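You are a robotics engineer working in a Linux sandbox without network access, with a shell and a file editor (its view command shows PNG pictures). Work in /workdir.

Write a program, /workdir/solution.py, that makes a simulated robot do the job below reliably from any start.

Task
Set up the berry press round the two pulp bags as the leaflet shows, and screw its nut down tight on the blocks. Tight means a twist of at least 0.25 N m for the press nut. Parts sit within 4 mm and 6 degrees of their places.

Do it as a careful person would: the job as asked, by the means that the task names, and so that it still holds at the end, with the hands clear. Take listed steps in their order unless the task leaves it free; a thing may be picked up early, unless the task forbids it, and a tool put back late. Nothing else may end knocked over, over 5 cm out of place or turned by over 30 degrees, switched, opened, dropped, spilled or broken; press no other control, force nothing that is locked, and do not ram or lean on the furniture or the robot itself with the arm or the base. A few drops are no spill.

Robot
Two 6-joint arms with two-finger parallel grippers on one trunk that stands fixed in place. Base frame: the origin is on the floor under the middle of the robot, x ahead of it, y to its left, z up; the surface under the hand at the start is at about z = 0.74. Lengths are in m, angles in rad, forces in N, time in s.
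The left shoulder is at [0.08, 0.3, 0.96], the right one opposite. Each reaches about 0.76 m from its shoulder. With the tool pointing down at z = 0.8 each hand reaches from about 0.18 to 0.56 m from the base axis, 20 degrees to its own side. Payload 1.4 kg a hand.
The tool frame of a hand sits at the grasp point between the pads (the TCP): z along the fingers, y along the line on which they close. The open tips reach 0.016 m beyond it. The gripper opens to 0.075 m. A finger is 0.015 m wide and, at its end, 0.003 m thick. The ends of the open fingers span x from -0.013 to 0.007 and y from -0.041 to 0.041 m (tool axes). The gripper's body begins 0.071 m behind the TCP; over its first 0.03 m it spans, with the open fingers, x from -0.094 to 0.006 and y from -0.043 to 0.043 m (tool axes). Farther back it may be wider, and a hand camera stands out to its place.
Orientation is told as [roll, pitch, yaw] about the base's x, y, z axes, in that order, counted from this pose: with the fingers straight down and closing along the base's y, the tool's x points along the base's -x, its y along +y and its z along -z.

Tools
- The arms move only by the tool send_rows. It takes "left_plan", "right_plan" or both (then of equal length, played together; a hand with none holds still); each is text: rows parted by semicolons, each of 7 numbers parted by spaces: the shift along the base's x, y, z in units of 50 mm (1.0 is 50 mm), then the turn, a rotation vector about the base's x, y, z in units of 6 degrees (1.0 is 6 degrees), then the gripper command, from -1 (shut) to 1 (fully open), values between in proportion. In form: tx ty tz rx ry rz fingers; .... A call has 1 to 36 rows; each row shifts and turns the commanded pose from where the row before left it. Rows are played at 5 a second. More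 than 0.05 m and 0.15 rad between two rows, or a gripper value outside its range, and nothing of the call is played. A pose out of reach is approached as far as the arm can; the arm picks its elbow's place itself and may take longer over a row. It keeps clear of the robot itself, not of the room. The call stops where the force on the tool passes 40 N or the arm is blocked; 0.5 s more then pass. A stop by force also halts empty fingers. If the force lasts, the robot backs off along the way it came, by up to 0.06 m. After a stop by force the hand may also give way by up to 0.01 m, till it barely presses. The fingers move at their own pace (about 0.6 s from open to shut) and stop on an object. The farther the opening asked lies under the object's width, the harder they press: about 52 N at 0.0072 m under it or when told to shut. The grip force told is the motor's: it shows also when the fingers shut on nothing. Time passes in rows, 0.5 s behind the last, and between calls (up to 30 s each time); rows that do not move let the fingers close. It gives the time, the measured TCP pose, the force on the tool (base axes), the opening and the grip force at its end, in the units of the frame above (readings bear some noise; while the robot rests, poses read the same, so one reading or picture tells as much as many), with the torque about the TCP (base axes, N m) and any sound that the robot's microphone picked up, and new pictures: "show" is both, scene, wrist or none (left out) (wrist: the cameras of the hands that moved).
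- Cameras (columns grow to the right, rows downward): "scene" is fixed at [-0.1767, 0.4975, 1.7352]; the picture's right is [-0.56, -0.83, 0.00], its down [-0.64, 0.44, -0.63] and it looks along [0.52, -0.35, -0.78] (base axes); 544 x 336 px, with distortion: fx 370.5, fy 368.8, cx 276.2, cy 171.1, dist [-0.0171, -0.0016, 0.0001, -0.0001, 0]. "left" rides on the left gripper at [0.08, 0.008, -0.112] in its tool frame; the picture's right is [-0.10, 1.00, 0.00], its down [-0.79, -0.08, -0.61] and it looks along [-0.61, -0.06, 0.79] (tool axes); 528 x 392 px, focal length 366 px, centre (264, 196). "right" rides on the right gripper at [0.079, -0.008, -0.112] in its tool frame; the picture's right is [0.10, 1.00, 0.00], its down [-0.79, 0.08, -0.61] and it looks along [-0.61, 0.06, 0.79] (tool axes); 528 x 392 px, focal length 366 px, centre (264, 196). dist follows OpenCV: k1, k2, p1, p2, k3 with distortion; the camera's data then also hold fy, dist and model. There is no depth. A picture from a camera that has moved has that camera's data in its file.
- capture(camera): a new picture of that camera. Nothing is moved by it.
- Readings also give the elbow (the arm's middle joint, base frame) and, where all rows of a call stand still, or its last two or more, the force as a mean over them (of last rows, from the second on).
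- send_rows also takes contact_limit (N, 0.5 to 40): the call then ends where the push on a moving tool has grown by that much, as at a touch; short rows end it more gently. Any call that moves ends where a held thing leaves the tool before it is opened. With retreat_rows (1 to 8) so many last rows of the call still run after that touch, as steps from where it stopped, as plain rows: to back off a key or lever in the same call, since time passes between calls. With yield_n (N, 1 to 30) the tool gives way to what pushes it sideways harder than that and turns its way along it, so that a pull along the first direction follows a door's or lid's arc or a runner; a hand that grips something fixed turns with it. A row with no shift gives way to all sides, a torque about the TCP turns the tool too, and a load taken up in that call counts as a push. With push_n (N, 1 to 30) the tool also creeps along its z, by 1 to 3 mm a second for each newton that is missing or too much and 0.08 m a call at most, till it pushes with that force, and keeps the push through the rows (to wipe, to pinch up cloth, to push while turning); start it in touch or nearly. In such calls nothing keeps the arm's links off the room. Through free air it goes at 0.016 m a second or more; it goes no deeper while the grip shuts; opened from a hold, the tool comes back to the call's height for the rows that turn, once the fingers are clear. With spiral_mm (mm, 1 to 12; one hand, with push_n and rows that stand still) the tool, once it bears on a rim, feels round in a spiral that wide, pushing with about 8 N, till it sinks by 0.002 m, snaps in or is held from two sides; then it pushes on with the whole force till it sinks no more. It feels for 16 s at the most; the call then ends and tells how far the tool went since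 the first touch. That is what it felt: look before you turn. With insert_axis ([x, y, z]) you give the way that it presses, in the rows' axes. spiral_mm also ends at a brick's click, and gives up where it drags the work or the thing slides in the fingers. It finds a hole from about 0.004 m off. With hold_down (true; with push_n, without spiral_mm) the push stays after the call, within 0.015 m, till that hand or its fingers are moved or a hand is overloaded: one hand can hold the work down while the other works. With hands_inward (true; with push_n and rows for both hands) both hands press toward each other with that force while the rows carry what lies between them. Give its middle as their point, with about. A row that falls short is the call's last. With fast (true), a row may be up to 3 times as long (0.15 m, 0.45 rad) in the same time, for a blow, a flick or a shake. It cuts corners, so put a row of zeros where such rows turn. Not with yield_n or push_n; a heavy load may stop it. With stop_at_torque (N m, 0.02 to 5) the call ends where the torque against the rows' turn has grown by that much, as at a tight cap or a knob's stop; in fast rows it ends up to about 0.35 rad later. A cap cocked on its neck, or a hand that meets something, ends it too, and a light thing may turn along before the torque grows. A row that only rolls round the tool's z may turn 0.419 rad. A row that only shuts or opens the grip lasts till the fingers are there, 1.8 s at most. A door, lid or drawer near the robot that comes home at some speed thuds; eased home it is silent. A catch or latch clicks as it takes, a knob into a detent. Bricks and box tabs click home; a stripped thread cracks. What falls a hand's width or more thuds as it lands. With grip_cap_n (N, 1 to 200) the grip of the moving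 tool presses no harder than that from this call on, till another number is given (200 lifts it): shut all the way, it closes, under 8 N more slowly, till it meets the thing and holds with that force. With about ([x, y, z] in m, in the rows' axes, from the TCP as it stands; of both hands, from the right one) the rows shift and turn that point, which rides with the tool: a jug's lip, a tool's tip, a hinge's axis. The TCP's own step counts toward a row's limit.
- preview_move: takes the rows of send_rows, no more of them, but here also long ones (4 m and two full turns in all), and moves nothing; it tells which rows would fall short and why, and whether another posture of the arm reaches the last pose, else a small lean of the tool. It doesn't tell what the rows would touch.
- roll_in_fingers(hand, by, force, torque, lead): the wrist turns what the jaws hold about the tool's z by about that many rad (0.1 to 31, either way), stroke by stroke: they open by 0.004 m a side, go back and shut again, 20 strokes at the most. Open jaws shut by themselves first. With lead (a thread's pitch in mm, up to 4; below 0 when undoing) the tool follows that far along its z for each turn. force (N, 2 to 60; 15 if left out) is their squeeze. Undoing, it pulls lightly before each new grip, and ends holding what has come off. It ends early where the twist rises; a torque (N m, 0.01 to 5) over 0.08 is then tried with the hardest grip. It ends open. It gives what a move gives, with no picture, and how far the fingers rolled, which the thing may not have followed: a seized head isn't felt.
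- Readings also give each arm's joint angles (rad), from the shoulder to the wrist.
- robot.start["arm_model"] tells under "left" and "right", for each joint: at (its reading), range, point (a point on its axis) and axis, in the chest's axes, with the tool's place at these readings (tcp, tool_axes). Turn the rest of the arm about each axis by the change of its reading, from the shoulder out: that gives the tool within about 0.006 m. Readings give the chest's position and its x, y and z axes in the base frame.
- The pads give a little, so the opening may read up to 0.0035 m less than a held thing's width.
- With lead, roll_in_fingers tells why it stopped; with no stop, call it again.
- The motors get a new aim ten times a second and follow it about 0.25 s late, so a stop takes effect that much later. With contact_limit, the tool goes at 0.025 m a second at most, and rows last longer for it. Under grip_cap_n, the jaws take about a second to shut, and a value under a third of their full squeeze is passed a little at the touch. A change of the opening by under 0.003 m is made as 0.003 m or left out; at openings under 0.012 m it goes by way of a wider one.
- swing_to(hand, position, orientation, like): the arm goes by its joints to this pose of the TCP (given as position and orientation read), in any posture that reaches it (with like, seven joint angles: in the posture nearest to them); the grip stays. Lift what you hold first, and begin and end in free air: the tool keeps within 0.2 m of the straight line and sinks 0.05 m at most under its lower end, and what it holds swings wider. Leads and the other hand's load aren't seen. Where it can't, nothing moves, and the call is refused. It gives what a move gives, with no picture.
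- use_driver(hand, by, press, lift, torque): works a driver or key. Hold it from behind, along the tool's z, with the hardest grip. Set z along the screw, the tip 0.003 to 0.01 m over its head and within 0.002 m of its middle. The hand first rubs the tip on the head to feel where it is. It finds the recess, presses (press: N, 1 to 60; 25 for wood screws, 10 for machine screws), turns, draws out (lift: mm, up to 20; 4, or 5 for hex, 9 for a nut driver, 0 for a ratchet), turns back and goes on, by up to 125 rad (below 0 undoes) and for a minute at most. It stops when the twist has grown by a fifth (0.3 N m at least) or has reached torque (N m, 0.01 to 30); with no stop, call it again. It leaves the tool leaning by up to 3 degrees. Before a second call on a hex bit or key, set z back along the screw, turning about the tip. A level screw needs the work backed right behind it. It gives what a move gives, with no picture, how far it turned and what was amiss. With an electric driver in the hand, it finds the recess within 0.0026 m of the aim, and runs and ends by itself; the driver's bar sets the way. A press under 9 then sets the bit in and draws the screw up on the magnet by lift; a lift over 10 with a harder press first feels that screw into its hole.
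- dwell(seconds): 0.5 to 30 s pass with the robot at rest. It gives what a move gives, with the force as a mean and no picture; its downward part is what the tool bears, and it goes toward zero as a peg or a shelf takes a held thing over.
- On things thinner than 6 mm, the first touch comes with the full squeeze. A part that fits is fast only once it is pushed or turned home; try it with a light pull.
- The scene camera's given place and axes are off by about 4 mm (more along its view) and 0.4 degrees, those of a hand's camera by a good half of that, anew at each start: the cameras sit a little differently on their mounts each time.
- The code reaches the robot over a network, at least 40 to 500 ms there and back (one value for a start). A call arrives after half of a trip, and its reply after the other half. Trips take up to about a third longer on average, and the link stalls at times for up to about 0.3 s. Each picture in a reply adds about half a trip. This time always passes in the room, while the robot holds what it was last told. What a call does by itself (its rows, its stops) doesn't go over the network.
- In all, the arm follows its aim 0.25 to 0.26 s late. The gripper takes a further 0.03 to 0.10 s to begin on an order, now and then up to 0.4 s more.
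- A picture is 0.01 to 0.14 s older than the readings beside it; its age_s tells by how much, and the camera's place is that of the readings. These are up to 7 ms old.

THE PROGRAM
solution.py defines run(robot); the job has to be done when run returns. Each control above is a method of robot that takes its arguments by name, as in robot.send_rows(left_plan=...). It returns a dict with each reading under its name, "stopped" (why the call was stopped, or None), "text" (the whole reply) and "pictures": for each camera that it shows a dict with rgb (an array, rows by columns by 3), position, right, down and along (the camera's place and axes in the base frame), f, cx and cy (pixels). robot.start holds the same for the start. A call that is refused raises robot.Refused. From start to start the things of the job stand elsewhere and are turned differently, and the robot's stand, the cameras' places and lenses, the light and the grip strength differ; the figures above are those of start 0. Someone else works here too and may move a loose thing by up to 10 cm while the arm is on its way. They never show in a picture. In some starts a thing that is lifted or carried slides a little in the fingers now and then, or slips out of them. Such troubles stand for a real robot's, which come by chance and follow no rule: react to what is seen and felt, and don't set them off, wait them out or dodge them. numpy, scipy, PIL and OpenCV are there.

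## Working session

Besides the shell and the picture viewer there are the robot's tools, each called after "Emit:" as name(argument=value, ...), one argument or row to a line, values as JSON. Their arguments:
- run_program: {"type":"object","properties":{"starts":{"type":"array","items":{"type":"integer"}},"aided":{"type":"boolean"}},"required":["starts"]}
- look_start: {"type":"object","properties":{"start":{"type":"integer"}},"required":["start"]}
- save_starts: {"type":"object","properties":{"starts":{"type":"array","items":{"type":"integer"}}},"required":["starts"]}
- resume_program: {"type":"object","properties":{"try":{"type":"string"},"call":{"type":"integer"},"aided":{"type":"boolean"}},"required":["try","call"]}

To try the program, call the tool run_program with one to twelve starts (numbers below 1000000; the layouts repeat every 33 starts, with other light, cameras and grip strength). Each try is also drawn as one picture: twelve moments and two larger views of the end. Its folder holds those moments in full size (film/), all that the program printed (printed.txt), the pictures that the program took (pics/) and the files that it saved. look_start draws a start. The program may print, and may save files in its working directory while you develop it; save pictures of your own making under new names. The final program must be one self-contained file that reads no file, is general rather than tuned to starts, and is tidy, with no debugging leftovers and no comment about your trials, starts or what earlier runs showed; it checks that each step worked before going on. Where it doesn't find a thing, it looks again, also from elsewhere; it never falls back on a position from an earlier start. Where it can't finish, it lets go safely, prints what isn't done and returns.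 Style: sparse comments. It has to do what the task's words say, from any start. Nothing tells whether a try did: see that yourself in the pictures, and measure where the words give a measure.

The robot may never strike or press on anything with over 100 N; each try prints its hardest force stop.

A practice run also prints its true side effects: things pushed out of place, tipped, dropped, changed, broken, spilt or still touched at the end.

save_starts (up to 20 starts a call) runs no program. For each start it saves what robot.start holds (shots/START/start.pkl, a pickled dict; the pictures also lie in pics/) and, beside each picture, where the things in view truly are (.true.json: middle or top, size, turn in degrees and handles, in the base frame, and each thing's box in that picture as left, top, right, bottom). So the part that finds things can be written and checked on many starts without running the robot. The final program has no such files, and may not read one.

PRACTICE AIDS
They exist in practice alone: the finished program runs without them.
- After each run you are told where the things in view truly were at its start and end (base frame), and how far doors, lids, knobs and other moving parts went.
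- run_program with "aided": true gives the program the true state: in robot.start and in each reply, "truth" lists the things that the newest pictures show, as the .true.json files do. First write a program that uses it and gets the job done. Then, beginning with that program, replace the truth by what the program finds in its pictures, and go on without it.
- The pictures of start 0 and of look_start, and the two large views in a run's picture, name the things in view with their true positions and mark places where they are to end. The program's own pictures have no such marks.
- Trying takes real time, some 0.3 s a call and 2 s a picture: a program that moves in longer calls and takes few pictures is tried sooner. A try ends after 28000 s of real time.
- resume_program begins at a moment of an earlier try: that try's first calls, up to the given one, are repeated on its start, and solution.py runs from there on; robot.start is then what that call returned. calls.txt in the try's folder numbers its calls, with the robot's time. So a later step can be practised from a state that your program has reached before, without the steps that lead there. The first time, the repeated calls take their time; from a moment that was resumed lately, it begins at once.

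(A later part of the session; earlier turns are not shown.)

```bash
cd /workdir && cat src/p8_find.py src/p91_goals.py
```

```text
# ---------------------------------------------------------------- finding things

# how each kind may lie on the table (a turn, in degrees), the usual way first
RESTS = dict(bag=[(0, 0, 0), (0, -90, 0), (0, 90, 0)], half=[(0, 0, 0), (0, 90, 0), (0, -90, 0), (0, 180, 0)],
             staple=[(90, 0, 0), (180, 0, 0), (0, 90, 0)], nut=[(0, 0, 0), (180, 0, 0), (119.5, 0, 0)],
             board=[(0, 0, 0), (0, 180, 0), (0, 133, 0), (0, -126, 0), (0, -90, 0)])
NO_GUESS, SURE = (0.45, None, None), 0.56


def rests_of(kind):
    """The poses in which a thing lies still, with its middle over the origin."""
    shape, rests = SHAPES[kind], []
    for R in rot(np.multiply(RESTS.get(kind, [(0, 0, 0)]), DEG)):
        low = (shape.verts @ R[2]).min() if R[2, 2] < 0.9 else 0
        rests.append(pose(R, -np.r_[R[:2] @ shape.centre, low]))
    return rests


def upset(kind, up):
    """How far a thing is turned from its usual rest, if `up` is the upward direction in its own frame."""
    alike = up @ rests_of(kind)[0][2, :3]
    if kind in ("staple", "block"):
        alike = norm(up[..., 1:]) if kind == "block" else np.abs(alike)
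    return np.arccos(np.clip(alike, -1, 1))


def tipping(kind):
    """For all upward directions (a tree): the height of a thing's balance point, and how upset it may end if let go."""
    shape, n = SHAPES[kind], np.arange(4000) + 0.5
    z, turns = 1 - 2 * n / len(n), n * math.pi * (3 - math.sqrt(5))
    ups = cKDTree(np.c_[np.sqrt(1 - z * z) * np.cos(turns), np.sqrt(1 - z * z) * np.sin(turns), z])
    height, near = ((shape.balance - shape.verts) @ ups.data.T).max(0), ups.query(ups.data, 30)[1]
    end = near[np.arange(len(n)), height[near[:, :12]].argmin(1)]
    for _ in range(8):
        end = end[end]
    return ups, height, upset(kind, ups.data[end])[near].max(1)


def random_turns(rng, count):
    return Rotation.from_quat(rng.normal(size=(count, 4))).as_matrix()


def template(kind, rest, fine=False):
    """Points just inside and just outside a thing in pose `rest`, their materials, and weights that reward a match."""
    shape, rng = SHAPES[kind], np.random.default_rng(0)
    P, N, stuff = shape.cloud(shape.radius / 14)
    margin = shape.radius / 6 if fine else 0.011
    inner, outer = apply(rest, P - 0.002 * N), apply(rest, P + margin * N)
    wanted = lambda points: fine | (stuff < UNSEEN) & (points[:, 2] > -0.002) & (points[:, 2] < 0.094)
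    free = shape.distance(P + margin * N, 0.02) > 0.72 * margin
    a, b = (rng.permutation(np.flatnonzero(m))[:130] for m in (wanted(inner), wanted(outer) & free))
    weight = np.r_[np.full(len(a), 1 / len(a)), np.full(len(b), -0.8 / len(b))].astype(np.float32)
    return np.vstack([inner[a], outer[b]]), np.minimum(np.r_[stuff[a], stuff[b]], UNSEEN), weight


class Hull:
    """For each small cell and each material, how well the pictures agree that an unknown thing has it there.

    Steel has no colour of its own: the last channel stands for anything greyish.
    """

    def __init__(self, scene, shots, corner=(0.14, -0.75, TABLE + 0.002), step=(0.005, 0.005, 0.01), count=(175, 300, 10), foreign=()):
        alike, veto = np.eye(8, dtype=np.float32), np.full((8, 8), 0.25, np.float32)
        alike[DARK:, UNSEEN], veto[list(foreign)], veto[BLUE] = 1, 0.7, 0.85
        veto *= 1 - alike
        self.corner, self.step = np.array(corner), np.broadcast_to(step, 3)
        self.cells = self.corner + self.step * np.moveaxis(np.indices(count), 0, -1)
        cells = self.cells.reshape(count[0], -1, 3).astype(np.float32)
        support, allowed = np.zeros(cells.shape[:2] + (8,), np.float32), np.ones(cells.shape[:2] + (8,), np.float32)
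        for shot in shots:
            render = scene.render(shot)
            C = apply(inv(shot.eye).astype(np.float32), cells)
            at = shot.view.project(C).astype(np.float32)
            owner, stuff = render.thing[render.face], render.stuff[render.face][..., None]
            hidden = cv2.dilate((owner >= len(scene.things)).astype(np.uint8), np.ones((13, 13)))
            known = cv2.dilate(((stuff == range(8)) | (stuff == WHITE)).astype(np.uint8), np.ones((7, 7))) * (np.arange(8) != BLUE)
            visible = cv2.remap(render.near, at, None, cv2.INTER_NEAREST) * (C[..., 2] - 0.004) < 1
            sample = lambda image: visible[..., None] * np.dstack(
                [cv2.remap(cv2.blur(image[..., k:k + 4], (3, 3)), at, None, cv2.INTER_LINEAR) for k in (0, 4)])
            chance = shot.view.chance * (1 - hidden[..., None])
            support += sample(chance * (1 - known)) @ alike
            allowed *= 1 - sample(chance) @ veto
        self.value = (allowed * np.minimum(support / 1.5, 1)).reshape(count + (8,))
        self.blue = support.reshape(self.value.shape)[:, :, 0, BLUE] > 0.8

    def table(self):
        """Lower and upper corner of the table top, as far as it was seen."""
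        blue = cv2.morphologyEx(self.blue.astype(np.uint8), cv2.MORPH_OPEN, np.ones((3, 3))) > 0
        xs, ys = self.cells[blue.sum(1) > 25, 0, 0, 0], self.cells[0, blue.sum(0) > 20, 0, 1]
        return np.array([(xs.min(), ys.min()), (xs.max(), ys.max())])

    def clear(self, shape, T):
        near = norm(self.cells - apply(T, shape.centre)) < shape.radius + 0.01
        near[near] = shape.distance(apply(inv(T), self.cells[near]), 0.02) < 0.012
        self.value[near] *= 0.1

    def lying(self, kind, rest, area, count, spacing=10):
        """The best poses for a kind of thing that lies on the table as in pose `rest`, with its middle in `area`."""
        shape, (points, stuff, weight) = SHAPES[kind], template(kind, rest)
        pad = int(shape.radius / self.step[0]) + 4
        value = np.pad(self.value, ((pad, pad), (pad, pad), (0, 0), (0, 0)))
        busy = cv2.blur(self.value[..., np.bincount(stuff).argmax()].max(2), (pad, pad)) > 0.06
        xy = self.cells[:, :, 0, :2]
        spots = np.argwhere(busy & ((xy > area[0]) & (xy < area[1])).all(-1) & (np.indices(busy.shape).sum(0) % 2 == 0))
        if not len(spots):
            return []
        yaws, strides = np.arange(0, 360, spacing) * DEG, np.array(value.strides) // 4
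        first = (spots + pad) @ strides[:2]
        cells = np.round(np.maximum(apply(flat(0, 0, 0, yaws), points) / self.step, (-999, -999, 0))).astype(int)
        scores = np.array([value.ravel()[first[:, None] + offsets] @ weight for offsets in cells @ strides[:3] + stuff])
        found, period = [], math.pi if kind in ("block", "nut", "holder", "loaded_holder") and not lean_of(rest) else 2 * math.pi
        while len(found) < count and scores.max() > 0.08:
            i, j = np.unravel_index(scores.argmax(), scores.shape)
            found.append(flat(*xy[tuple(spots[j])], TABLE, yaws[i]) @ rest)
            alike = np.abs((yaws - yaws[i] + period / 2) % period - period / 2) < 16 * DEG
            scores[np.ix_(alike, norm(spots - spots[j]) * self.step[0] < 0.3 * shape.radius)] = -1
        return found

    def lumps(self, kind, area):
        """The places within `area` that hold most of a thing's chief material."""
        shape, xy = SHAPES[kind], self.cells[..., :2]
        value = self.value[..., np.bincount(template(kind, pose())[1]).argmax()] * ((xy > area[0]) & (xy < area[1])).all(-1)
        density = gaussian_filter(value ** 2, 0.35 * shape.radius / self.step, mode="constant")
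        least = 0.25 * density.max()
        while density.max() > least:
            point = self.cells[np.unravel_index(density.argmax(), density.shape)]
            density[norm(self.cells - point) < 1.5 * shape.radius] = 0
            yield point

    def depth(self, things):
        """How deep each cell lies in the table or in one of some things."""
        clouds = [(t.where(), *t.shape.cloud(0.003)[:2]) for t in things]
        P, N = np.vstack([apply(T, P) for T, P, _ in clouds]), np.vstack([N @ T[:3, :3].T for T, _, N in clouds])
        distance, k = cKDTree(P).query(self.cells, eps=0.2, distance_upper_bound=0.015)
        k = np.minimum(k, len(P) - 1)
        return np.maximum(((P[k] - self.cells) * N[k]).sum(-1) * np.isfinite(distance), TABLE - self.cells[..., 2])

    def tumbled(self, kind, point, things, count):
        """The best poses, at any attitude, for a kind of thing near a point. Many random guesses climb side by side."""
        shape, rng = SHAPES[kind], np.random.default_rng(0)
        points, stuff, weight = template(kind, pose(p=-shape.centre), True)
        overlap = np.clip(self.depth(things) / 0.002 - 0.5, 0, 2)

        def score(T):
            i = np.round((apply(T, points) - self.corner) / self.step).astype(int)
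            i = np.moveaxis(np.clip(i, 0, np.array(self.value.shape[:3]) - 1), -1, 0)
            return self.value[(*i, stuff)] @ weight - overlap[tuple(i)] @ np.maximum(weight, 0)

        T = pose(random_turns(rng, 3000), point + rng.normal(0, 0.25 * shape.radius, (3000, 3)))
        scores = score(T)
        for size in np.geomspace(0.35, 0.05, 60):
            tried = nudged(T, rng.normal(0, size, (len(T), 6)) * np.repeat([0.45 * shape.radius, 1], 3))
            new = score(tried)
            T[new > scores], scores = tried[new > scores], np.maximum(new, scores)
            keep = np.argsort(-scores)[:int(0.965 * len(T))]
            T, scores = T[keep], scores[keep]
        found = []
        while len(T) and len(found) < count:
            found.append(T[0] @ pose(p=-shape.centre))
            T = T[norm(gap(T[0], T) / np.repeat([0.3 * shape.radius, 20 * DEG], 3)) > 1]
        return found


def best_shots(shots, shape, T, count):
    """The pictures that show most of a thing."""
    points, shares = apply(T, shape.cloud(shape.radius / 4)[0]), []
    for shot in shots:
        C = apply(inv(shot.eye), points)
        pix = shot.view.project(C)
        hidden = np.abs(pix[:, 0] - shot.view.cx) < pix[:, 1] - 130
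        shares.append((shot.view.inside(pix) & ~hidden & (pix[:, 1] < 335)).mean() * min(1, 0.4 / norm(C).mean()) ** 0.5)
    return [shots[i] for i in np.argsort(shares)[::-1][:count] if shares[i] > 0.1]


def trial(scene, shots, kind, T, cov=STANDING):
    """Fits a thing from a guess, without keeping it. Returns how well it sits in the pictures, and its pose."""
    state, fits = scene.state(), []
    thing = scene.add(kind, T, cov)
    for shot in best_shots(shots, thing.shape, T, 4):
        eye = shot.eye
        fits.append(scene.observe(shot, [thing])[thing])
        shot.eye = eye
        if len(fits) == 2 and not any(fit.good for fit in fits) and any(fit.bad for fit in fits):
            break
    T = thing.T
    scene.restore(state)
    counts = np.array([min(fit.count, 60) for fit in fits])
    return counts @ np.array([fit.edges * min(1, fit.colour / 0.6) for fit in fits]) / (counts.sum() + 8), T


def recalibrate(scene, shots):
    """Works the pictures through from scratch, starting at the present estimate."""
    scene.P = block_diag(np.diag(np.tile(CALIBRATION_SPREAD, 2) ** 2) * 0.3, *[FITTED] * len(scene.things))
    press = scene.things[0]
    ordered = best_shots(shots, press.shape, press.T, len(shots))
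    for shot in ordered + [s for s in shots if s not in ordered]:
        scene.observe(shot)


def find_press(scene, shots):
    found = Hull(scene, shots).lying("press", pose(), [(0.3, -0.4), (0.8, 0.4)], 1, 360)
    if found:
        press = scene.add("press", found[0], spread((15, 15, 0.2), (0.2, 0.2, 8)))
        for shot in best_shots(shots, press.shape, press.T, len(shots)):
            scene.observe(shot)
        recalibrate(scene, shots)
        for shot in shots:
            scene.render(shot)


def best_guess(scene, shots, kind, guesses, cov):
    """Tries some poses for one more thing of a kind. Returns the best score, with its pose and the covariance."""
    best = NO_GUESS
    for T in guesses:
        if best[0] < 0.68 and all(norm(t.middle() - apply(T, t.shape.centre)) > 0.015 for t in scene.of(kind)):
            best = better(best, (*trial(scene, shots, kind, T, cov), cov))
    return best


def guess_lying(scene, shots, hull, kind, hints):
    """The best guess among some hinted poses and, failing those, the poses in which a thing can lie on the table."""
    best = best_guess(scene, shots, kind, hints, TUMBLED if kind != "staple" else spread(2, 2))
    for rest in rests_of(kind):
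        if best[0] < SURE:
            cov = TUMBLED if lean_of(rest) else STANDING * (4 if kind == "leaflet" else 1)
            guesses = hull.lying(kind, rest, scene.table + [[0.01], [-0.01]], 12)
            best = better(best, best_guess(scene, shots, kind, guesses, cov))
    return best


def guess_tumbled(scene, shots, close_ups, kind, point):
    """The best guess for a thing that is near a point, however it leans."""
    size = SHAPES[kind].radius
    hull = Hull(scene, close_ups + shots * (len(close_ups) < 3), point - 2 * size, size / 14, (56, 56, 56), set(range(DARK)) - set(SHAPES[kind].stuff))
    best = best_guess(scene, close_ups, kind, hull.tumbled(kind, point, scene.things, 40), spread(60 * size, 8))
    return best if best is NO_GUESS else better(best, best_guess(scene, close_ups, kind, [best[1]], best[2]))


def count_staves(scene, shots):
    """A basket half looks much the same when it is turned by one stave, so the neighbouring poses are tried too."""
    for half in [half for half in scene.of("half") if not half.side]:
        scene.things.remove(half)
        tried = [trial(scene, shots, "half", half.T @ flat(0, 0, 0, k * (STAVES[1] - STAVES[0]) * DEG), FITTED) for k in (0, -1, 1)]
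        scene.things.append(half)
        score, T = better(*tried)
        if score > tried[0][0] + 0.03:
            scene.put(half, T, FITTED)


# ---------------------------------------------------------------- what the leaflet shows

# kind: height over the table, and the way in as (outward, upward) shifts, all in mm
PLACES = dict(
    bag=(45, [(12, 45), (3, 10)]),
    half=(39.8, [(12, 40), (3, 9)]),
    staple=(95.3, [(0, 40), (0, 28)]),
    board=(107, [(4, 48), (0.8, 34)]),
    block=(143, [(6, 28), (1, 7)]),
    nut=(181, [(0, 35), (0, 18)]),
)
HALF_ROUND, RESTAGED = ("bag", "half", "board"), ("staple", "block")
PITCH = 2 * MM


def place_of(scene, kind, side):
    """Where a part belongs. Half-round parts lie on either side of the rib, the others toward its two ends."""
    offset = dict(staple=SOCKET[1], block=24).get(kind, 0)
    T = scene.things[0].T @ flat(side * offset * MM, 0, PLACES[kind][0] * MM, side * math.pi / 2)
    halves = [half for half in scene.of("half") if half.side]
    if kind == "staple" and len(halves) == 2:
        a, b = (apply(inv(T) @ half.T, SOCKET * (1, -side * half.side, 1) * MM) for half in halves)
        T = T @ flat(*(a + b)[:2] / 2, 0, 0.25 * math.atan((b - a)[1] / (b - a)[0]))
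    return T


def yaws_of(kind):
    return np.arange(0, 360, 360 if kind in HALF_ROUND else 15 if kind == "nut" else 180) * DEG


def misfit(scene, thing, side):
    """How far a part is from a place, as a share of what is allowed."""
    T, centre = place_of(scene, thing.kind, side), pose(p=thing.shape.centre)
    if thing.kind == "nut":
        x, y, z = apply(inv(T), thing.where()[:3, 3])
        return max(math.hypot(x, y) / (4 * MM), z / (4 * MM), lean_of(thing.where()) / (6 * DEG))
    error = gap(T @ flat(0, 0, 0, yaws_of(thing.kind)) @ centre, thing.where() @ centre)
    return np.maximum(norm(error[:, :3]) / (4 * MM), norm(error[:, 3:]) / (6 * DEG)).min()


def free_sides(scene, kind):
    return [side for side in (1, -1)[:PARTS[kind]] if all(t.side != side for t in scene.of(kind))]


def sites_of(scene, kind, side):
    """The ways to let a part go at its place: a staple may slide home, also aslant, and a block may tip flat."""
    out = side * scene.things[0].T[:3, 1 if kind in HALF_ROUND else 0]
    entry = np.array([(a * out + b * UP) * MM for a, b in PLACES[kind][1]])
    variants = [(pose(), entry, 0.0)]
    if kind == "staple":
        variants, mouth = [], pose(p=0.02 * UP)
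        for h, slant in itertools.product((6, 11, 16), (0, -11, 11)):
            offset = mouth @ pose(turn(Y, slant * DEG)) @ inv(mouth) @ pose(p=h * MM * UP)
            along = place_of(scene, kind, side)[:3, :3] @ offset[:3, 2]
            variants.append((offset, np.outer(entry[:, 2] - h * MM, along), (h - 6) / 6 + abs(slant) / 8))
    elif kind == "block":
        edge = pose(p=side * SHAPES[kind].hi[1] * Y)
        # the far block leans toward the spindle and has to keep off it
        for lean, yaw in itertools.product((7, 11), (0, -2.5, 2.5)) if side > 0 else ((14, 0), (27, 0)):
            outward = lean / 5.5 * (side > 0)
            offset = flat(0, -outward * MM, 0, yaw * DEG) @ edge @ pose(turn(X, -side * lean * DEG)) @ inv(edge)
            variants.append((offset, entry, 1 + lean / 10 + outward + abs(yaw) / 2))
    return [Site(lambda Z=Z: place_of(scene, kind, side) @ Z, way, side, cost, inv(Z) @ offset @ Z)
            for offset, way, cost in variants for Z in flat(0, 0, 0, yaws_of(kind))]


def stands_of(scene, kind):
    """Where a part can be stood off the table for a new grip: in its near place, or a staple in an empty seat of its holder."""
    ready = kind in RESTAGED and not any(free_sides(scene, earlier) for earlier in list(PLACES)[:list(PLACES).index(kind)])
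    stands = [Site(s.rest, s.entry, offset=s.offset) for s in sites_of(scene, kind, -1)[:2 * ready]]
    for holder, x, yaw in itertools.product(scene.of("holder") * (kind == "staple"), SEATS, yaws_of(kind)):
        stands.append(Site(lambda h=holder, T=flat(x * MM, 0, 4 * MM, yaw): h.T @ T, [0.035 * UP, 0.023 * UP], offset=pose(p=0.005 * UP)))
    return [s for s in stands if all(t.holder or norm(t.T[:3, 3] - s.rest()[:3, 3]) > 0.02 for t in scene.of(kind))]
```

```bash
cd /workdir && sed -n 1,260p src/p90_plan.py
```

```text
# ---------------------------------------------------------------- planning

LIFT, BACK_OFF = 0.042 * UP, -0.042 * UP
TIP = np.array([0.002, 0, 0.014])
HAND = np.insert(np.vstack([SHAPES[name].verts for name in ("finger_a", "palm", "left_camera")]), 3, 1, 1).T
PICK_GAPS, RELEASE_GAP = (0.02, 0.011), 0.008
MARGINS, ARM_GAP = (0.003, 0.0013), 0.025
SLIDING_FRICTION = 0.7
DRAG_FORCE = {kind: 5.5 + 2 * weight for kind, weight in WEIGHT.items()}
CRANK, CRANK_LIFT, TIP_LAG = np.array([0.044, 0, 0.016]), 0.028 * UP, 10 * DEG


def contacts(kind):
    """Where fingertips may hold a thing: place, height of the tips, closing direction, width (mm) and cost."""
    if kind == "bag":
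        for y, z in itertools.product(range(-32, 33, 8), (26, 34, 43)):
            outer = math.sqrt(62 ** 2 - max(abs(y) - 8, 0) ** 2)
            yield ((outer + 10) / 2, y, z), X, outer - 10, (y / 24) ** 2 + (z - 26) / 25 * (1 + (y / 16) ** 2)
    elif kind == "half":
        for a in STAVES * DEG:
            out = turn(UP, a) @ X
            yield 70.5 * out + 80.5 * UP, out, 8.6, a * a
    elif kind == "staple":
        for y, z in itertools.product(range(-12, 13, 3), (27, 32)):
            yield (0, y, z), X, 33.6, (y / 7) ** 2 + (z - 27) / 10
    elif kind == "board":
        for y, z in itertools.product(range(-30, 31, 10), (18, 23)):
            yield (34, y, z), X, 17.2, (y / 45) ** 2 + (z - 18) / 10
    elif kind == "block":
        for x, z in itertools.product(range(-45, 46, 9), (5, 11)):
            yield (x, 0, z), Y, 25.6, (x / 45) ** 2 + (z - 5) / 15
    elif kind == "nut":
        for a, z in itertools.product(range(-36, 37, 12), (10, 16)):
            yield (0, 0, z), turn(UP, a * DEG) @ Y, 33.8, (a / 50) ** 2 + (z - 10) / 15


def upright_grips(kind):
    """Tool poses that close on the contacts from above, at every tilt, with their widths and costs."""
    tip = SHAPES["finger_a"].cloud(MM)[0]
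    tip = tip[tip[:, 2] > -0.006] * (1, 0, 1)
    tilts = np.arange(-84, 85, 4 if kind == "staple" else 7)
    for (point, closing, width, cost), tilt, sign in itertools.product(contacts(kind), tilts, (1, -1)):
        y, z = sign * closing, turn(closing, tilt * DEG) @ -UP
        R = np.c_[np.cross(y, z), y, z]
        pad = tip @ R.T
        pad = pad[pad[:, 2] - pad[:, 2].min() < SHAPES[kind].hi[2] - point[2] * MM]
        place = np.multiply(point, MM) - np.r_[(pad.min(0) + pad.max(0))[:2] / 2, pad[:, 2].min()]
        if (np.abs(pad + place - SHAPES[kind].centre) < SHAPES[kind].hi - SHAPES[kind].centre).all(1).sum() > 80:
            yield pose(R, place), width * MM, cost + (tilt / 50) ** 2


def any_grips(kind):
    """Tool poses that pinch a thing between two facing surfaces, from any side, with their widths and costs."""
    shape, rng = SHAPES[kind], np.random.default_rng(0)
    P, N, _ = shape.cloud(shape.radius / 12)
    for i in rng.integers(len(P), size=6000):
        depth = (P[i] - P) @ N[i]
        facing = (N @ N[i] < -0.94) & (depth > 0.004) & (depth < WIDEST - 0.006) & (norm(P[i] - P - np.outer(depth, N[i])) < shape.radius / 16)
        if facing.any():
            width, x = depth[facing].max(), unit(np.cross(N[i], rng.normal(size=3)))
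            z, middle = np.cross(x, N[i]), P[i] - N[i] * width / 2
            yield pose(np.c_[x, N[i], z], middle - rng.uniform(0.005, 0.011) * z), width, (norm(middle - shape.balance) / 0.04) ** 2


class Grips:
    """Those of some tool poses, in a thing's own frame, at which the hand is clear of the thing."""

    def __init__(self, kind, rows, shifts=(0,)):
        self.T, self.width, self.cost = map(np.array, zip(*rows))
        for shift, (name, side) in itertools.product(shifts, (("finger_a", 1), ("finger_b", -1), ("palm", 0), ("left_camera", 0))):
            S = self.T @ pose(p=np.outer(self.width + RELEASE_GAP, side * Y / 2) + shift)
            free = SHAPES[kind].distance(apply(S, SHAPES[name].probes), 0.003).min(1) > 0.002
            self.T, self.width, self.cost = self.T[free], self.width[free], self.cost[free]


GRIPS = {kind: Grips(kind, upright_grips(kind)) for kind in WEIGHT}


def apart(shape, T, obstacles, far):
    """The least distance from a shape, at each of the poses T, to some (shape, pose) pairs."""
    least = np.full(len(T), far)
    for obstacle, S in obstacles:
        M = inv(S) @ T
        c = apply(M, shape.centre)
        near = norm(c - np.clip(c, obstacle.lo, obstacle.hi)) < shape.radius + least
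        if near.any():
            least[near] = np.minimum(least[near], obstacle.distance(apply(M[near], shape.probes), least[near].max()).min(1))
    return least


def mileage(way):
    """About how far the hand has gone at each corner of a joint path."""
    return np.r_[0, np.cumsum(norm(np.diff(way, axis=0) * (0.5, 0.5, 0.35, 0.2, 0.15, 0.08)) + 1e-9)]


def points_on(way, at):
    along = mileage(way)
    return np.array([np.interp(at, along, column) for column in way.T]).T


class Site:
    """A place to put a thing: its pose there, which may follow the estimate, and the way in as shifts from that pose.

    The thing may be let go at an offset, from which it drops or tips into its resting pose.
    """

    def __init__(self, rest, entry, side=None, cost=0.0, offset=pose()):
        self.rest, self.entry, self.side, self.cost, self.offset = rest, np.array(entry), side, cost, offset

    def where(self):
        return self.rest() @ self.offset


class Planner:
    def __init__(self, scene):
        self.scene, self.rng = scene, np.random.default_rng(0)
        self.margin, self.shunned = MARGINS[0], {arm: [] for arm in scene.arms}

    def obstacles(self, skip=()):
        return [(t.shape, t.where()) for t in self.scene.things if t not in skip] + [SHELF]

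    def room(self, shape, T, obstacles, far, floor=TABLE):
        """Like apart(), but also minds the table top and the walls along its far and right edges."""
        P = apply(T, shape.probes)
        (_, right), (back, _) = self.scene.table
        planes = np.min([P[..., 2] - floor, back - P[..., 0], P[..., 1] - right], 0).min(1)
        return np.minimum(planes, apart(shape, T, obstacles, far))

    def clearance(self, arm, q, opening, skip=(), far=0.015, others=(), load=None):
        """The free space round an arm and its load at each posture; `others` are the bodies of the other arm."""
        bodies, obstacles = arm.bodies(q, opening), self.obstacles([*skip, load])
        moving = bodies[:6] + ([(load.shape, bodies[2][1] @ load.T)] if load else [])
        least = np.full(len(q), far)
        for k, (shape, T) in enumerate(moving):
            own = [] if k in (4, 5) else bodies[6:] if k == 2 else bodies[5:]
            least = np.minimum(least, self.room(shape, T, obstacles + own, far, TABLE - 0.003 * (k < 2)))
            least = np.minimum(least, apart(shape, T, others, far + ARM_GAP) - ARM_GAP)
        # the robot keeps off its own body by where it reads the hand to be
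        *_, wrist, tool = arm.forward(q)
        return np.min([least] + [apart(shape, wrist if k == 4 else tool, [SHELF], far) for k, (shape, _) in enumerate(bodies[:5])], 0)

    def other_arm(self, arm):
        return [body for a in self.scene.arms if a is not arm for body in a.bodies(a.q, a.opening)]

    def burden(self, arm, way):
        """The length of a joint path, and more where a load would fall far or near an open edge of the table."""
        if not arm.load:
            return mileage(way)[-1]
        P = apply(arm.load.where(points_on(way, np.linspace(0, mileage(way)[-1], 12))), arm.load.shape.probes)
        (x, y, _), height = P.mean(1).T, P[..., 2].min(1) - TABLE
        edge = np.minimum(x - self.scene.table[0, 0], self.scene.table[1, 1] - y)
        return mileage(way)[-1] + 3 * np.mean((LIFT[2] + np.abs(height - LIFT[2])) * (1 + 3 * np.exp(-edge / 0.06)))

    def route(self, arm, goal):
        """The corners of a short clear joint path, or None."""
        opening = arm.opening if arm.load else max(arm.opening, arm.asked)
        free = lambda q: self.clearance(arm, q, opening, (), 0.025, self.other_arm(arm), arm.load)
        ends = np.minimum(free(np.array([arm.q, goal])) * 0.6, 0.012) - 0.001

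        def clear(way, margin):
            length = mileage(way)[-1]
            for step in (0.045, 0.009):
                at = np.arange(step / 2, length, step)
                needed = np.minimum(np.minimum(ends[0] + 0.15 * at, ends[1] + 0.15 * (length - at)), margin)
                if len(at) and (free(points_on(way, at)) < needed).any():
                    return False
            return True

        over = lambda q, pull: [[]] + [[arm.raised(q, rise, pull, 0.5)] for rise in (0.025, 0.05, 0.08, 0.12, 0.17, 0.23)]
        ways = [(0, a + b) for pull in (0, 0.07) for a, b in itertools.product(over(arm.q, pull), over(goal, pull))]
        for _ in range(150):
            via = [arm.raised(arm.q + (goal - arm.q) * t, self.rng.uniform(0, 0.22), self.rng.uniform(-0.04, 0.16), 0.6)
                   for t in (0, self.rng.uniform(0.2, 0.8), 1)]
            ways.append((0.1, arm.limited(via + self.rng.normal(0, 0.06, (3, 6)))[self.rng.random(3) < 0.7]))
        ways = [(handicap, np.array([arm.q, *via, goal])) for handicap, via in ways]
        ways.sort(key=lambda way: way[0] + self.burden(arm, way[1]))
        for margin, (_, way) in itertools.product((0.02, 0.008), ways):
            if clear(way, margin):
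                return (self.lowered(arm, way, lambda way: clear(way, 0.024)) if arm.load else way)[1:]
        return None

    def lowered(self, arm, way, clear):
        """Bends a path, stretch by stretch, so that it carries a load lower and farther from the table's edges."""
        for _ in range(int(500 * min(mileage(way)[-1], 0.5))):
            bent = points_on(way, np.linspace(0, mileage(way)[-1], 9))
            share = np.maximum(1 - np.abs(np.arange(7) - self.rng.uniform(0, 6)) / self.rng.uniform(1, 4), 0)
            tools = shifted(arm.forward(bent[1:-1])[3], np.outer(share, self.rng.normal(-0.01 * UP, 0.02)))
            bent[1:-1][share > 0] = arm.limited(arm.inverse(tools, 0.4))[share > 0]
            if self.burden(arm, bent) < self.burden(arm, way) - 0.002 and clear(bent):
                way = bent
        return way

    def way_out(self, arm):
        """A short straight move that frees a hand, upward if nothing is in the way."""
        ways = unit(np.vstack([UP, UP + self.rng.normal(size=(120, 3))]))
        q = arm.inverse(shifted(arm.forward(arm.q)[3], np.array([0.006, 0.014, 0.025, 0.04])[:, None, None] * ways), LEAST_BEND + 0.04)
        q = arm.limited(q, 0.02)
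        free = np.array([self.clearance(arm, step, arm.opening, (), 0.008, self.other_arm(arm), arm.load) for step in q])
        return q[:, np.argmax(free.sum(0) + 2 * free.min(0) + 0.15 * arm.forward(q[-1])[3][:, 2, 3])]

    def reach_cost(self, arm, at, shifts=(LIFT,)):
        """How hard it is to reach tool poses and to shift them, and those postures. Poses that went wrong cost more."""
        q = arm.reach(np.array([shifted(at, d) for d in (0, *shifts)]))
        slack = arm.slack(q).min(0)
        cost = np.where(slack > 0.04, np.maximum(1 - slack / 0.35, 0) ** 2, np.inf)
        for T in self.shunned[arm]:
            difference = (at - T)[..., :3, :] * [[4, 4, 4, 30], [4, 4, 4, 30], [4, 4, 4, 8]]
            cost += 2 * np.exp(-(difference ** 2).sum((-1, -2)))
        return cost, q

    def tightness(self, arm, postures, opening, skip=()):
        """The cost of the least clearance in each column of postures."""
        least = np.full(postures.shape[1], 0.015)
        for q in postures:
            live = least > self.margin
            if live.any():
                least[live] = np.minimum(least[live], self.clearance(arm, q[live], np.broadcast_to(opening, len(q))[live], skip))
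        return np.where(least > self.margin, 2.5 * (1 - least / 0.015) ** 2 + 6 * np.maximum(1 - least / 0.007, 0) ** 2, np.inf)

    def hold_costs(self, arm, thing, tools, width, shifts=(LIFT,), gaps=PICK_GAPS):
        """The cost of holding a thing at tool poses that are reached by some shifts, for each gap beside the fingers."""
        reach, q = self.reach_cost(arm, tools, shifts)
        q = np.concatenate([q, [q[0] + share * (q[1] - q[0]) for share in (0.25, 0.5)]])
        costs = np.full((len(gaps), len(tools)), np.inf)
        for k, spare in enumerate(gaps):
            ok = reach + k < costs.min(0)
            costs[k, ok] = reach[ok] + k + self.tightness(arm, q[:, ok], np.minimum(width[ok] + spare, WIDEST), [thing])
        return costs

    def grip_cost(self, arm, thing, site=None, at=None, among=slice(None)):
        """The cost of each grip for putting a thing at a site, or else for picking it up (were it `at` another pose)."""
        grips = GRIPS[thing.kind]
        tools = (site.where() if site else thing.where() if at is None else at) @ grips.T
        cost, way = np.full(len(tools), np.inf), (site.entry, [RELEASE_GAP]) if site else ()
        cost[among] = self.hold_costs(arm, thing, tools[among], grips.width[among], *way).min(0)
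        return cost + (site.cost if site else np.where(np.abs(tools[:, 2, 1]) < 0.27, grips.cost, np.inf))

    def landing(self, arm, sites):
        """The best of some sites for an arm's load as it now sits in the fingers."""
        if not sites:
            return None
        tools = np.array([site.where() for site in sites]) @ inv(arm.load.T)
        way = norm(gap(arm.hand(), tools) * np.repeat([3, 0.3], 3)) + [site.cost for site in sites]
        costs = {k: way[k] + self.hold_costs(arm, arm.load, tools[k:k + 1], np.array([arm.opening]), sites[k].entry, [RELEASE_GAP]).min()
                 for k in np.argsort(self.reach_cost(arm, tools)[0] + way)[:40]}
        best = min(costs, key=costs.get)
        return sites[best] if np.isfinite(costs[best]) else None

    def on_table(self, shape, T):
        (near, right), (back, left) = self.scene.table + [[0.015], [-0.015]]
        P = apply(T, shape.probes[::4])[..., :2]
        return ((P.min(-2) > (near, right)) & (P.max(-2) < (back, left))).all(-1)

    def may_drop(self, thing):
        """Whether there is only bare table under a thing."""
        T = shifted(thing.where(), np.linspace(0, TABLE - thing.middle()[2], 8)[:, None] * UP)
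        return self.on_table(thing.shape, T[0]) and apart(thing.shape, T, self.obstacles([thing]), 0.01).min() > 0.008
```

```bash
cd /workdir && sed -n 261,500p src/p90_plan.py
```

```text
    def spots(self, thing):
        """Free places on the table where a thing could be put down for a new grip."""
        x, y, yaw = self.rng.uniform((0.24, -0.45, 0), (0.52, 0.45, 2 * math.pi), (1500, 3)).T
        rests = rests_of(thing.kind)
        own = max(rests, key=lambda rest: rest[2, :3] @ thing.where()[2, :3])
        T = flat(x, y, TABLE, yaw) @ np.array([rests[0], own] * (len(x) // 2))
        T = T[self.on_table(thing.shape, T)]
        T = T[apart(thing.shape, T, self.obstacles([thing]), 0.016) > 0.015][:500]
        return [Site(lambda S=S: S, [LIFT]) for S in T]

    def choose(self, things, sites, stands=()):
        """The next move toward one of the sites: arm, thing, grip and site, which may be a stop on the way."""
        arms = self.scene.arms
        picks = {(arm, t): self.grip_cost(arm, t) for arm in arms for t in things}
        puts = {(arm, s): self.grip_cost(arm, things[0], s) for arm in arms for s in sites}
        moves = [(picks[arm, t] + puts[arm, s], arm, t, s) for arm in arms for t in things for s in sites]
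        cost, arm, thing, site = min(moves, key=lambda move: move[0].min())
        best = cost.min(), (arm, thing, int(cost.argmin()), site)
        onward = {arm: np.min([puts[arm, s] for s in sites], 0) + GRIPS[thing.kind].cost for arm in arms}
        if best[0] > min(c.min() for c in onward.values()) + 3:
            for t in things:
                for spots in (stands, self.spots(t)):
                    stop = self.stopover(t, spots, {a: picks[a, t] for a in arms}, onward)
                    best = cheaper(best, stop)
                    if np.isfinite(stop[0]):
                        break
        return best[1] if np.isfinite(best[0]) else None

    def stopover(self, thing, spots, inward, onward):
        """The cheapest spot where a grip that can take the thing now gives way to one that can put it in its place."""
        grips, poses, stages = GRIPS[thing.kind], np.array([s.where() for s in spots]), []
        if not spots:
            return np.inf, None
        usable = np.any([(row @ grips.T @ HAND).min(1) > TABLE for row in np.unique(poses[:, 2].round(4), axis=0)], 0)
        for costs in (inward, onward):
            stage = {}
            for arm, cost in costs.items():
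                among = np.argsort(np.where(usable, cost, np.inf))[:min(np.isfinite(cost[usable]).sum(), 20000 // len(spots))]
                if len(among):
                    stage[arm] = among, cost[among] + self.reach_cost(arm, poses[:, None] @ grips.T[among])[0]
            if not stage:
                return np.inf, None
            stages.append(stage)
        way = 2 * norm(apply(poses, thing.shape.centre) - thing.middle()) + 1.5
        rough = way + sum(np.min([cost.min(1) for _, cost in stage.values()], 0) for stage in stages)
        best = np.inf, None
        for k in np.argsort(rough)[:30]:
            if rough[k] >= best[0] - 0.3:
                break
            first = {a: inward[a] + self.grip_cost(a, thing, spots[k], None, among) for a, (among, _) in stages[0].items()}
            second = [onward[a] - grips.cost + self.grip_cost(a, thing, None, poses[k], among) for a, (among, _) in stages[1].items()]
            arm = min(first, key=lambda a: first[a].min())
            total = first[arm].min() + np.min(second) + way[k]
            if total < best[0]:
                best = total, (arm, thing, int(first[arm].argmin()), spots[k])
        return best

    def vantages(self, arm, point, others=()):
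        """Postures from which an arm's camera sees a point past the shut fingers, the easiest first."""
        heading = azimuth(point - arm.foot)
        swing, dip, roll, distance = (a.ravel() for a in np.meshgrid(range(-60, 61, 15), range(25, 70, 14), (-40, 0, 40), (0.24, 0.3, 0.36)))
        sight = turn(UP, heading + swing * DEG) @ turn(Y, dip * DEG) @ np.c_[Y, UP, X] @ turn(UP, roll * DEG)
        q = arm.reach(pose(sight @ turn(X, -14 * DEG), point - distance[:, None] * sight[..., 2]) @ inv(arm.camera))
        q, distance = q[arm.slack(q) > 0.12], distance[arm.slack(q) > 0.12]
        ok = self.clearance(arm, q, np.zeros(len(q)), (), 0.036, self.other_arm(arm) + list(others)) > 0.035
        return q[ok][np.argsort(8 * distance[ok] + 0.3 * norm(q[ok] - arm.q))]

    def lookouts(self, arm, point):
        """Two postures from which an arm's camera has a free sight of a point, from different sides."""
        q = self.vantages(arm, point)
        if len(q):
            way = unit(arm.eye(q)[:, :3, 3] - point)
            ray = point + np.linspace(0.025, 0.2, 30)[:, None, None] * way
            free = np.min([shape.distance(apply(inv(T), ray), 0.01).min(0) for shape, T in self.obstacles()], 0) > 0.005
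            q, way = q[free][:70], way[free][:70]
        return q[[0, np.argmin(way @ way[0])]] if len(q) else []

    def watching(self, arm, thing, busy=None):
        """The posture from which an arm's camera sees most of a thing's edges; the other arm will be in posture `busy`."""
        other, best = next(a for a in self.scene.arms if a is not arm), (10, None)
        busy = other.q if busy is None else busy
        postures = self.vantages(arm, apply(thing.where(busy), thing.shape.centre), other.bodies(busy, other.opening))[:90]
        for q in postures[::max(len(postures) // 15, 1)]:
            shot = Shot(arm, arm.view, self.scene.arms)
            shot.stance = {arm: (q, 0.0), other: (busy, other.opening)}
            edge = self.scene.render(shot).edges(self.scene.things.index(thing), 3.0)
            best = better(best, (len(edge["points"]) if edge else 0, q))
        return best[1]

    def pokes(self, arm, points, swings, pitches, rolls):
        """Tool poses that put the shut fingertips on some points, for a range of hand attitudes (points by attitudes)."""
        swing, pitch, roll = (a.ravel() * DEG for a in np.meshgrid(swings, pitches, rolls))
        R = turn(UP, azimuth(points.mean(0) - arm.foot) + swing) @ turn(Y, -pitch) @ turn(UP, roll) @ DOWN
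        return pose(R, points[:, None] - R @ TIP)

    def stroke(self, nut, hard, last=None):
        """A clockwise push on a handle of the nut: arm, hand attitude, and the azimuths to start, touch and end at.

        A hard push is a short one, made with the side of the fingers so that they can't ride under the handle.
        """
        best = np.inf, None
        for arm, half_turn, behind in itertools.product(self.scene.arms, (0, math.pi), np.array([28, 36, 44]) * DEG):
            heading = azimuth(nut.T[:3, 3] - arm.foot)
            handle = heading + 55 * DEG + (yaw_of(nut.T) + half_turn - heading - 55 * DEG) % (2 * math.pi)
            end = handle - 30 * DEG if hard else heading + 45 * DEG
            if not hard and handle > heading + 235 * DEG:
                continue
            points = apply(flat(*nut.T[:3, 3], np.linspace(handle + behind, end, 6)), CRANK)
            tools = self.pokes(arm, points, range(-45, 46, 15) if hard else (0,), range(30, 73, 6), (0,))
            cost, q = self.reach_cost(arm, tools)
            cost = cost.max(0) + 3 * (tools[0, :, 2, 0] - 0.67) ** 2 + 2 * behind + (last not in (None, arm))
            cost += 12 * hard * (1 + tools[0, :, :3, 0] @ turn(UP, handle) @ -X / norm(tools[0, :, :2, 0]))
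            ok = np.isfinite(cost)
            cost[ok] += 0.3 * self.tightness(arm, np.array([q[0, 0], (2 * q[0, 0] + q[1, 0]) / 3])[:, ok], 0.0)
            ok = np.isfinite(cost)
            cost[ok] += 0.3 * self.tightness(arm, q[0][:, ok], 0.0, [nut])
            if cost.min() < best[0]:
                best = cost.min(), (arm, tools[0, cost.argmin(), :3, :3], handle + behind, handle + TIP_LAG, end)
        return best[1]

    def backing_cost(self, arm, thing, tools, width, gaps):
        return self.hold_costs(arm, thing, tools, width, [tools[:, :3, :3] @ BACK_OFF, LIFT], gaps).min(0)

    def unloading(self, arm, thing, grips):
        """The cheapest of some (cost, grip, width), with a pose over a free spot from which the thing tips most upright."""
        shape, count, best = thing.shape, 20000, (np.inf, None)
        ups, height, outcome = tipping(thing.kind)
        outcome = 4 * outcome + 40 * height
        tools = pose(random_turns(self.rng, count), self.rng.uniform((0.28, -0.45, TABLE + 0.04), (0.6, 0.45, TABLE + 0.04), (count, 3)))
        tools = tools[np.isfinite(self.reach_cost(arm, tools)[0])]
        lowest = (tools[:, 2, :3] @ HAND[:3]).min(1)
        for taking, grip, width in grips:
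            T = tools @ inv(grip)
            up, middle = ups.query(T[:, 2, :3])[1], apply(T, shape.balance)
            lower = middle[:, 2] - height[up] - TABLE - 0.004
            fall = np.maximum(lower - lowest - 0.03, 0)
            T = shifted(T, np.outer(fall - lower, UP))
            cost = taking + outcome[up] + np.where(fall < 0.03, 120 * fall, np.inf) + 2 * tools[:, 2, 1] ** 2
            cost += 20 * np.maximum(np.abs(norm(middle[:, :2] - arm.foot[:2]) - 0.42) - 0.06, 0)
            near = np.argsort(cost)[:80]
            near = near[(cost[near] < best[0] - 0.3) & self.on_table(shape, T[near])]
            free = apart(shape, T[near], self.obstacles([thing]), 0.05)
            cost[near] += 60 * (0.05 - free)
            near = near[free > 0.025][:15]
            if len(near):
                cost = cost[near] + self.backing_cost(arm, thing, T[near] @ grip, np.full(len(near), width), [RELEASE_GAP])
                best = cheaper(best, (cost.min(), (arm, grip, width, T[near[cost.argmin()]])))
        return best

    def righting(self, thing):
        """For a thing that has tumbled: arm, grip, width, and the pose to let it go in."""
        grips, plans = Grips(thing.kind, any_grips(thing.kind), (0, BACK_OFF / 3, BACK_OFF)), []
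        for arm in self.scene.arms:
            taking = grips.cost + self.backing_cost(arm, thing, thing.T @ grips.T, grips.width, PICK_GAPS)
            best = np.argsort(taking)[:min(np.isfinite(taking).sum(), 120)]
            plans.append(self.unloading(arm, thing, zip(taking[best], grips.T[best], grips.width[best])))
        return cheaper(*plans)[1]

    def touches(self, thing):
        """Where a fingertip can push a thing's side or draw its top along without tipping it: points, normals, directions."""
        T = thing.where()
        P, N, _ = thing.shape.cloud(0.006)
        P, N, middle = apply(T, P), N @ T[:3, :3].T, apply(T, thing.shape.balance)
        base = cv2.convexHull(np.float32(P[P[:, 2] < P[:, 2].min() + 0.002, :2]))
        top = P[(N[:, 2] > 0.9) & (P[:, 2] > P[:, 2].max() - 0.002)]
        within = lambda outline, point, margin=0: cv2.pointPolygonTest(outline, tuple(point[:2]), True) > margin
        if len(top) > 3:
            outline, centre = cv2.convexHull(np.float32(top[:, :2])), top.mean(0)
            long = np.linalg.svd(top - centre, full_matrices=False)[2][0]
            aside = ((top - centre) @ long).max() - 0.016
            for way, along in itertools.product(turn(UP, np.arange(0, 360, 15) * DEG) @ X, (0, -aside, aside) if aside > 0.01 else (0,)):
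                points = [centre + along * long - back * way for back in np.arange(0, 0.04, 0.002)]
                firm = [point for point in points if within(outline, point, 0.004)
                        and within(base, 0.8 * point + 0.2 * middle + SLIDING_FRICTION * (point[2] - TABLE) * way)]
                yield from ((point, UP, way) for point in firm[:1])
        sides = np.flatnonzero((np.abs(N[:, 2]) < 0.2) & (np.abs(P[:, 2] - min(TABLE + 0.02, P[:, 2].max() - 0.003)) < 0.004))
        for k, slant in itertools.product(self.rng.permutation(sides)[:40], (-20, 0, 20)):
            if not within(base, P[k] + 0.012 * N[k]):
                yield P[k], N[k], turn(UP, slant * DEG) @ unit(N[k] * (-1, -1, 0))

    def slides(self, thing):
        """The clear poses that a thing takes as a fingertip moves it over the table, each with its touch and travel."""
        point, normal, way = map(np.array, zip(*self.touches(thing)))
        shape, obstacles, step = thing.shape, self.obstacles([thing]), 0.01
        T, live = np.repeat(thing.where()[None], len(point), 0), np.full(len(point), True)
        least = min(apart(shape, T[:1], obstacles, 0.02)[0] - 0.002, 0.012)
        span = np.where(normal[:, 2] > 0.9, 1, 0.55 * shape.radius)[:, None] ** 2
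        for n in range(1, 21):
            middle = apply(T, shape.balance)
            lever = (point + (n - 1) * step * way - middle) * (1, 1, 0)
            shift = step * unit(span * way + lever * (lever * way).sum(1, keepdims=True))
            spin = np.cross(lever, shift) / span
            share = step / norm(shift + np.cross(spin, lever))[:, None]
            R = rot(spin * share) @ T[:, :3, :3]
            T = pose(R, middle + shift * share - R @ shape.balance)
            facing = (R @ thing.where()[:3, :3].T @ normal[..., None])[..., 0]
            live &= ((facing[:, 2] > 0.9) | ((facing * shift).sum(1) < -0.75 * step)) & self.on_table(shape, T)
            live[live] = apart(shape, T[live], obstacles, 0.02) > least
            yield from ((T[k], point[k], normal[k], n * step * way[k]) for k in np.flatnonzero(live) if n % 2 == 0)

    def shove(self, thing):
        """How to bring a thing within reach: arm, first tool pose, its shift, whether it is on top, and the outcome."""
        slides, grips, arms = list(self.slides(thing)), GRIPS[thing.kind], self.scene.arms
        T = np.array([thing.where()] + [slide[0] for slide in slides])
        tools = T[:, None] @ grips.T[np.argsort(grips.cost * self.rng.random(len(grips.T)))[:80]]
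        reach = np.min([self.reach_cost(arm, tools)[0] for arm in arms], 0)
        far = np.min([norm(apply(T, thing.shape.centre)[:, :2] - arm.foot[:2]) for arm in arms], 0)
        remote = 5 * np.minimum(np.sort(reach)[:, :20], 2).mean(1) + 10 * np.maximum(far - 0.5, 0)
        rough = remote[1:] + [6 * norm(slide[3]) for slide in slides] - 40 * apart(thing.shape, T[1:], self.obstacles([thing]), 0.04)
        best = np.inf, None
        for k in np.argsort(rough)[:150]:
            (end, point, normal, shift), options = slides[k], []
            if rough[k] > best[0] - 1.5:
                break
            on_top = normal[2] > 0.9
            for arm in arms:
                first = point + 0.016 * normal * (not on_top)
                tools = self.pokes(arm, np.linspace(first, point + shift, 6), range(-30, 31, 15), range(12, 67, 6), range(-120, 121, 30))
                # only a pad draws a thing along, and it touches only if the finger stands steeper than its back
                tools = tools[:, np.abs(tools[0, :, 2, 1]) < -1.05 * tools[0, :, 2, 2]] if on_top else tools
                cost, q = self.reach_cost(arm, tools)
                cost = cost.max(0) + 0.5 * (1 + tools[0, :, 2, 2]) + 50 * (point[2] - TABLE) * on_top
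                pressed = q[0] + arm.give(q[0], TIP, min(0.4 * DRAG_FORCE[thing.kind], 90 * (point[2] - TABLE - 0.005)) * on_top)
                for postures, skip in ((q[:, 0], [thing] * int(on_top)), (np.concatenate([pressed, q[1, -1:]]), [thing])):
                    ok = rough[k] + cost < best[0]
                    cost[ok] += self.tightness(arm, postures[:, ok], 0.0, skip)
                options.append((rough[k] + cost.min(), (arm, tools[0, cost.argmin()], point + shift - first, on_top, end)))
            cost, plan = cheaper(*options)
            if cost < best[0]:
                grip = min(self.grip_cost(arm, thing, at=end).min() for arm in arms)
                cost += 0.5 * min(grip, 12 if remote[k + 1] < remote[0] - 0.3 else np.inf)
                best = cheaper(best, (cost, plan))
        return best[1]
```

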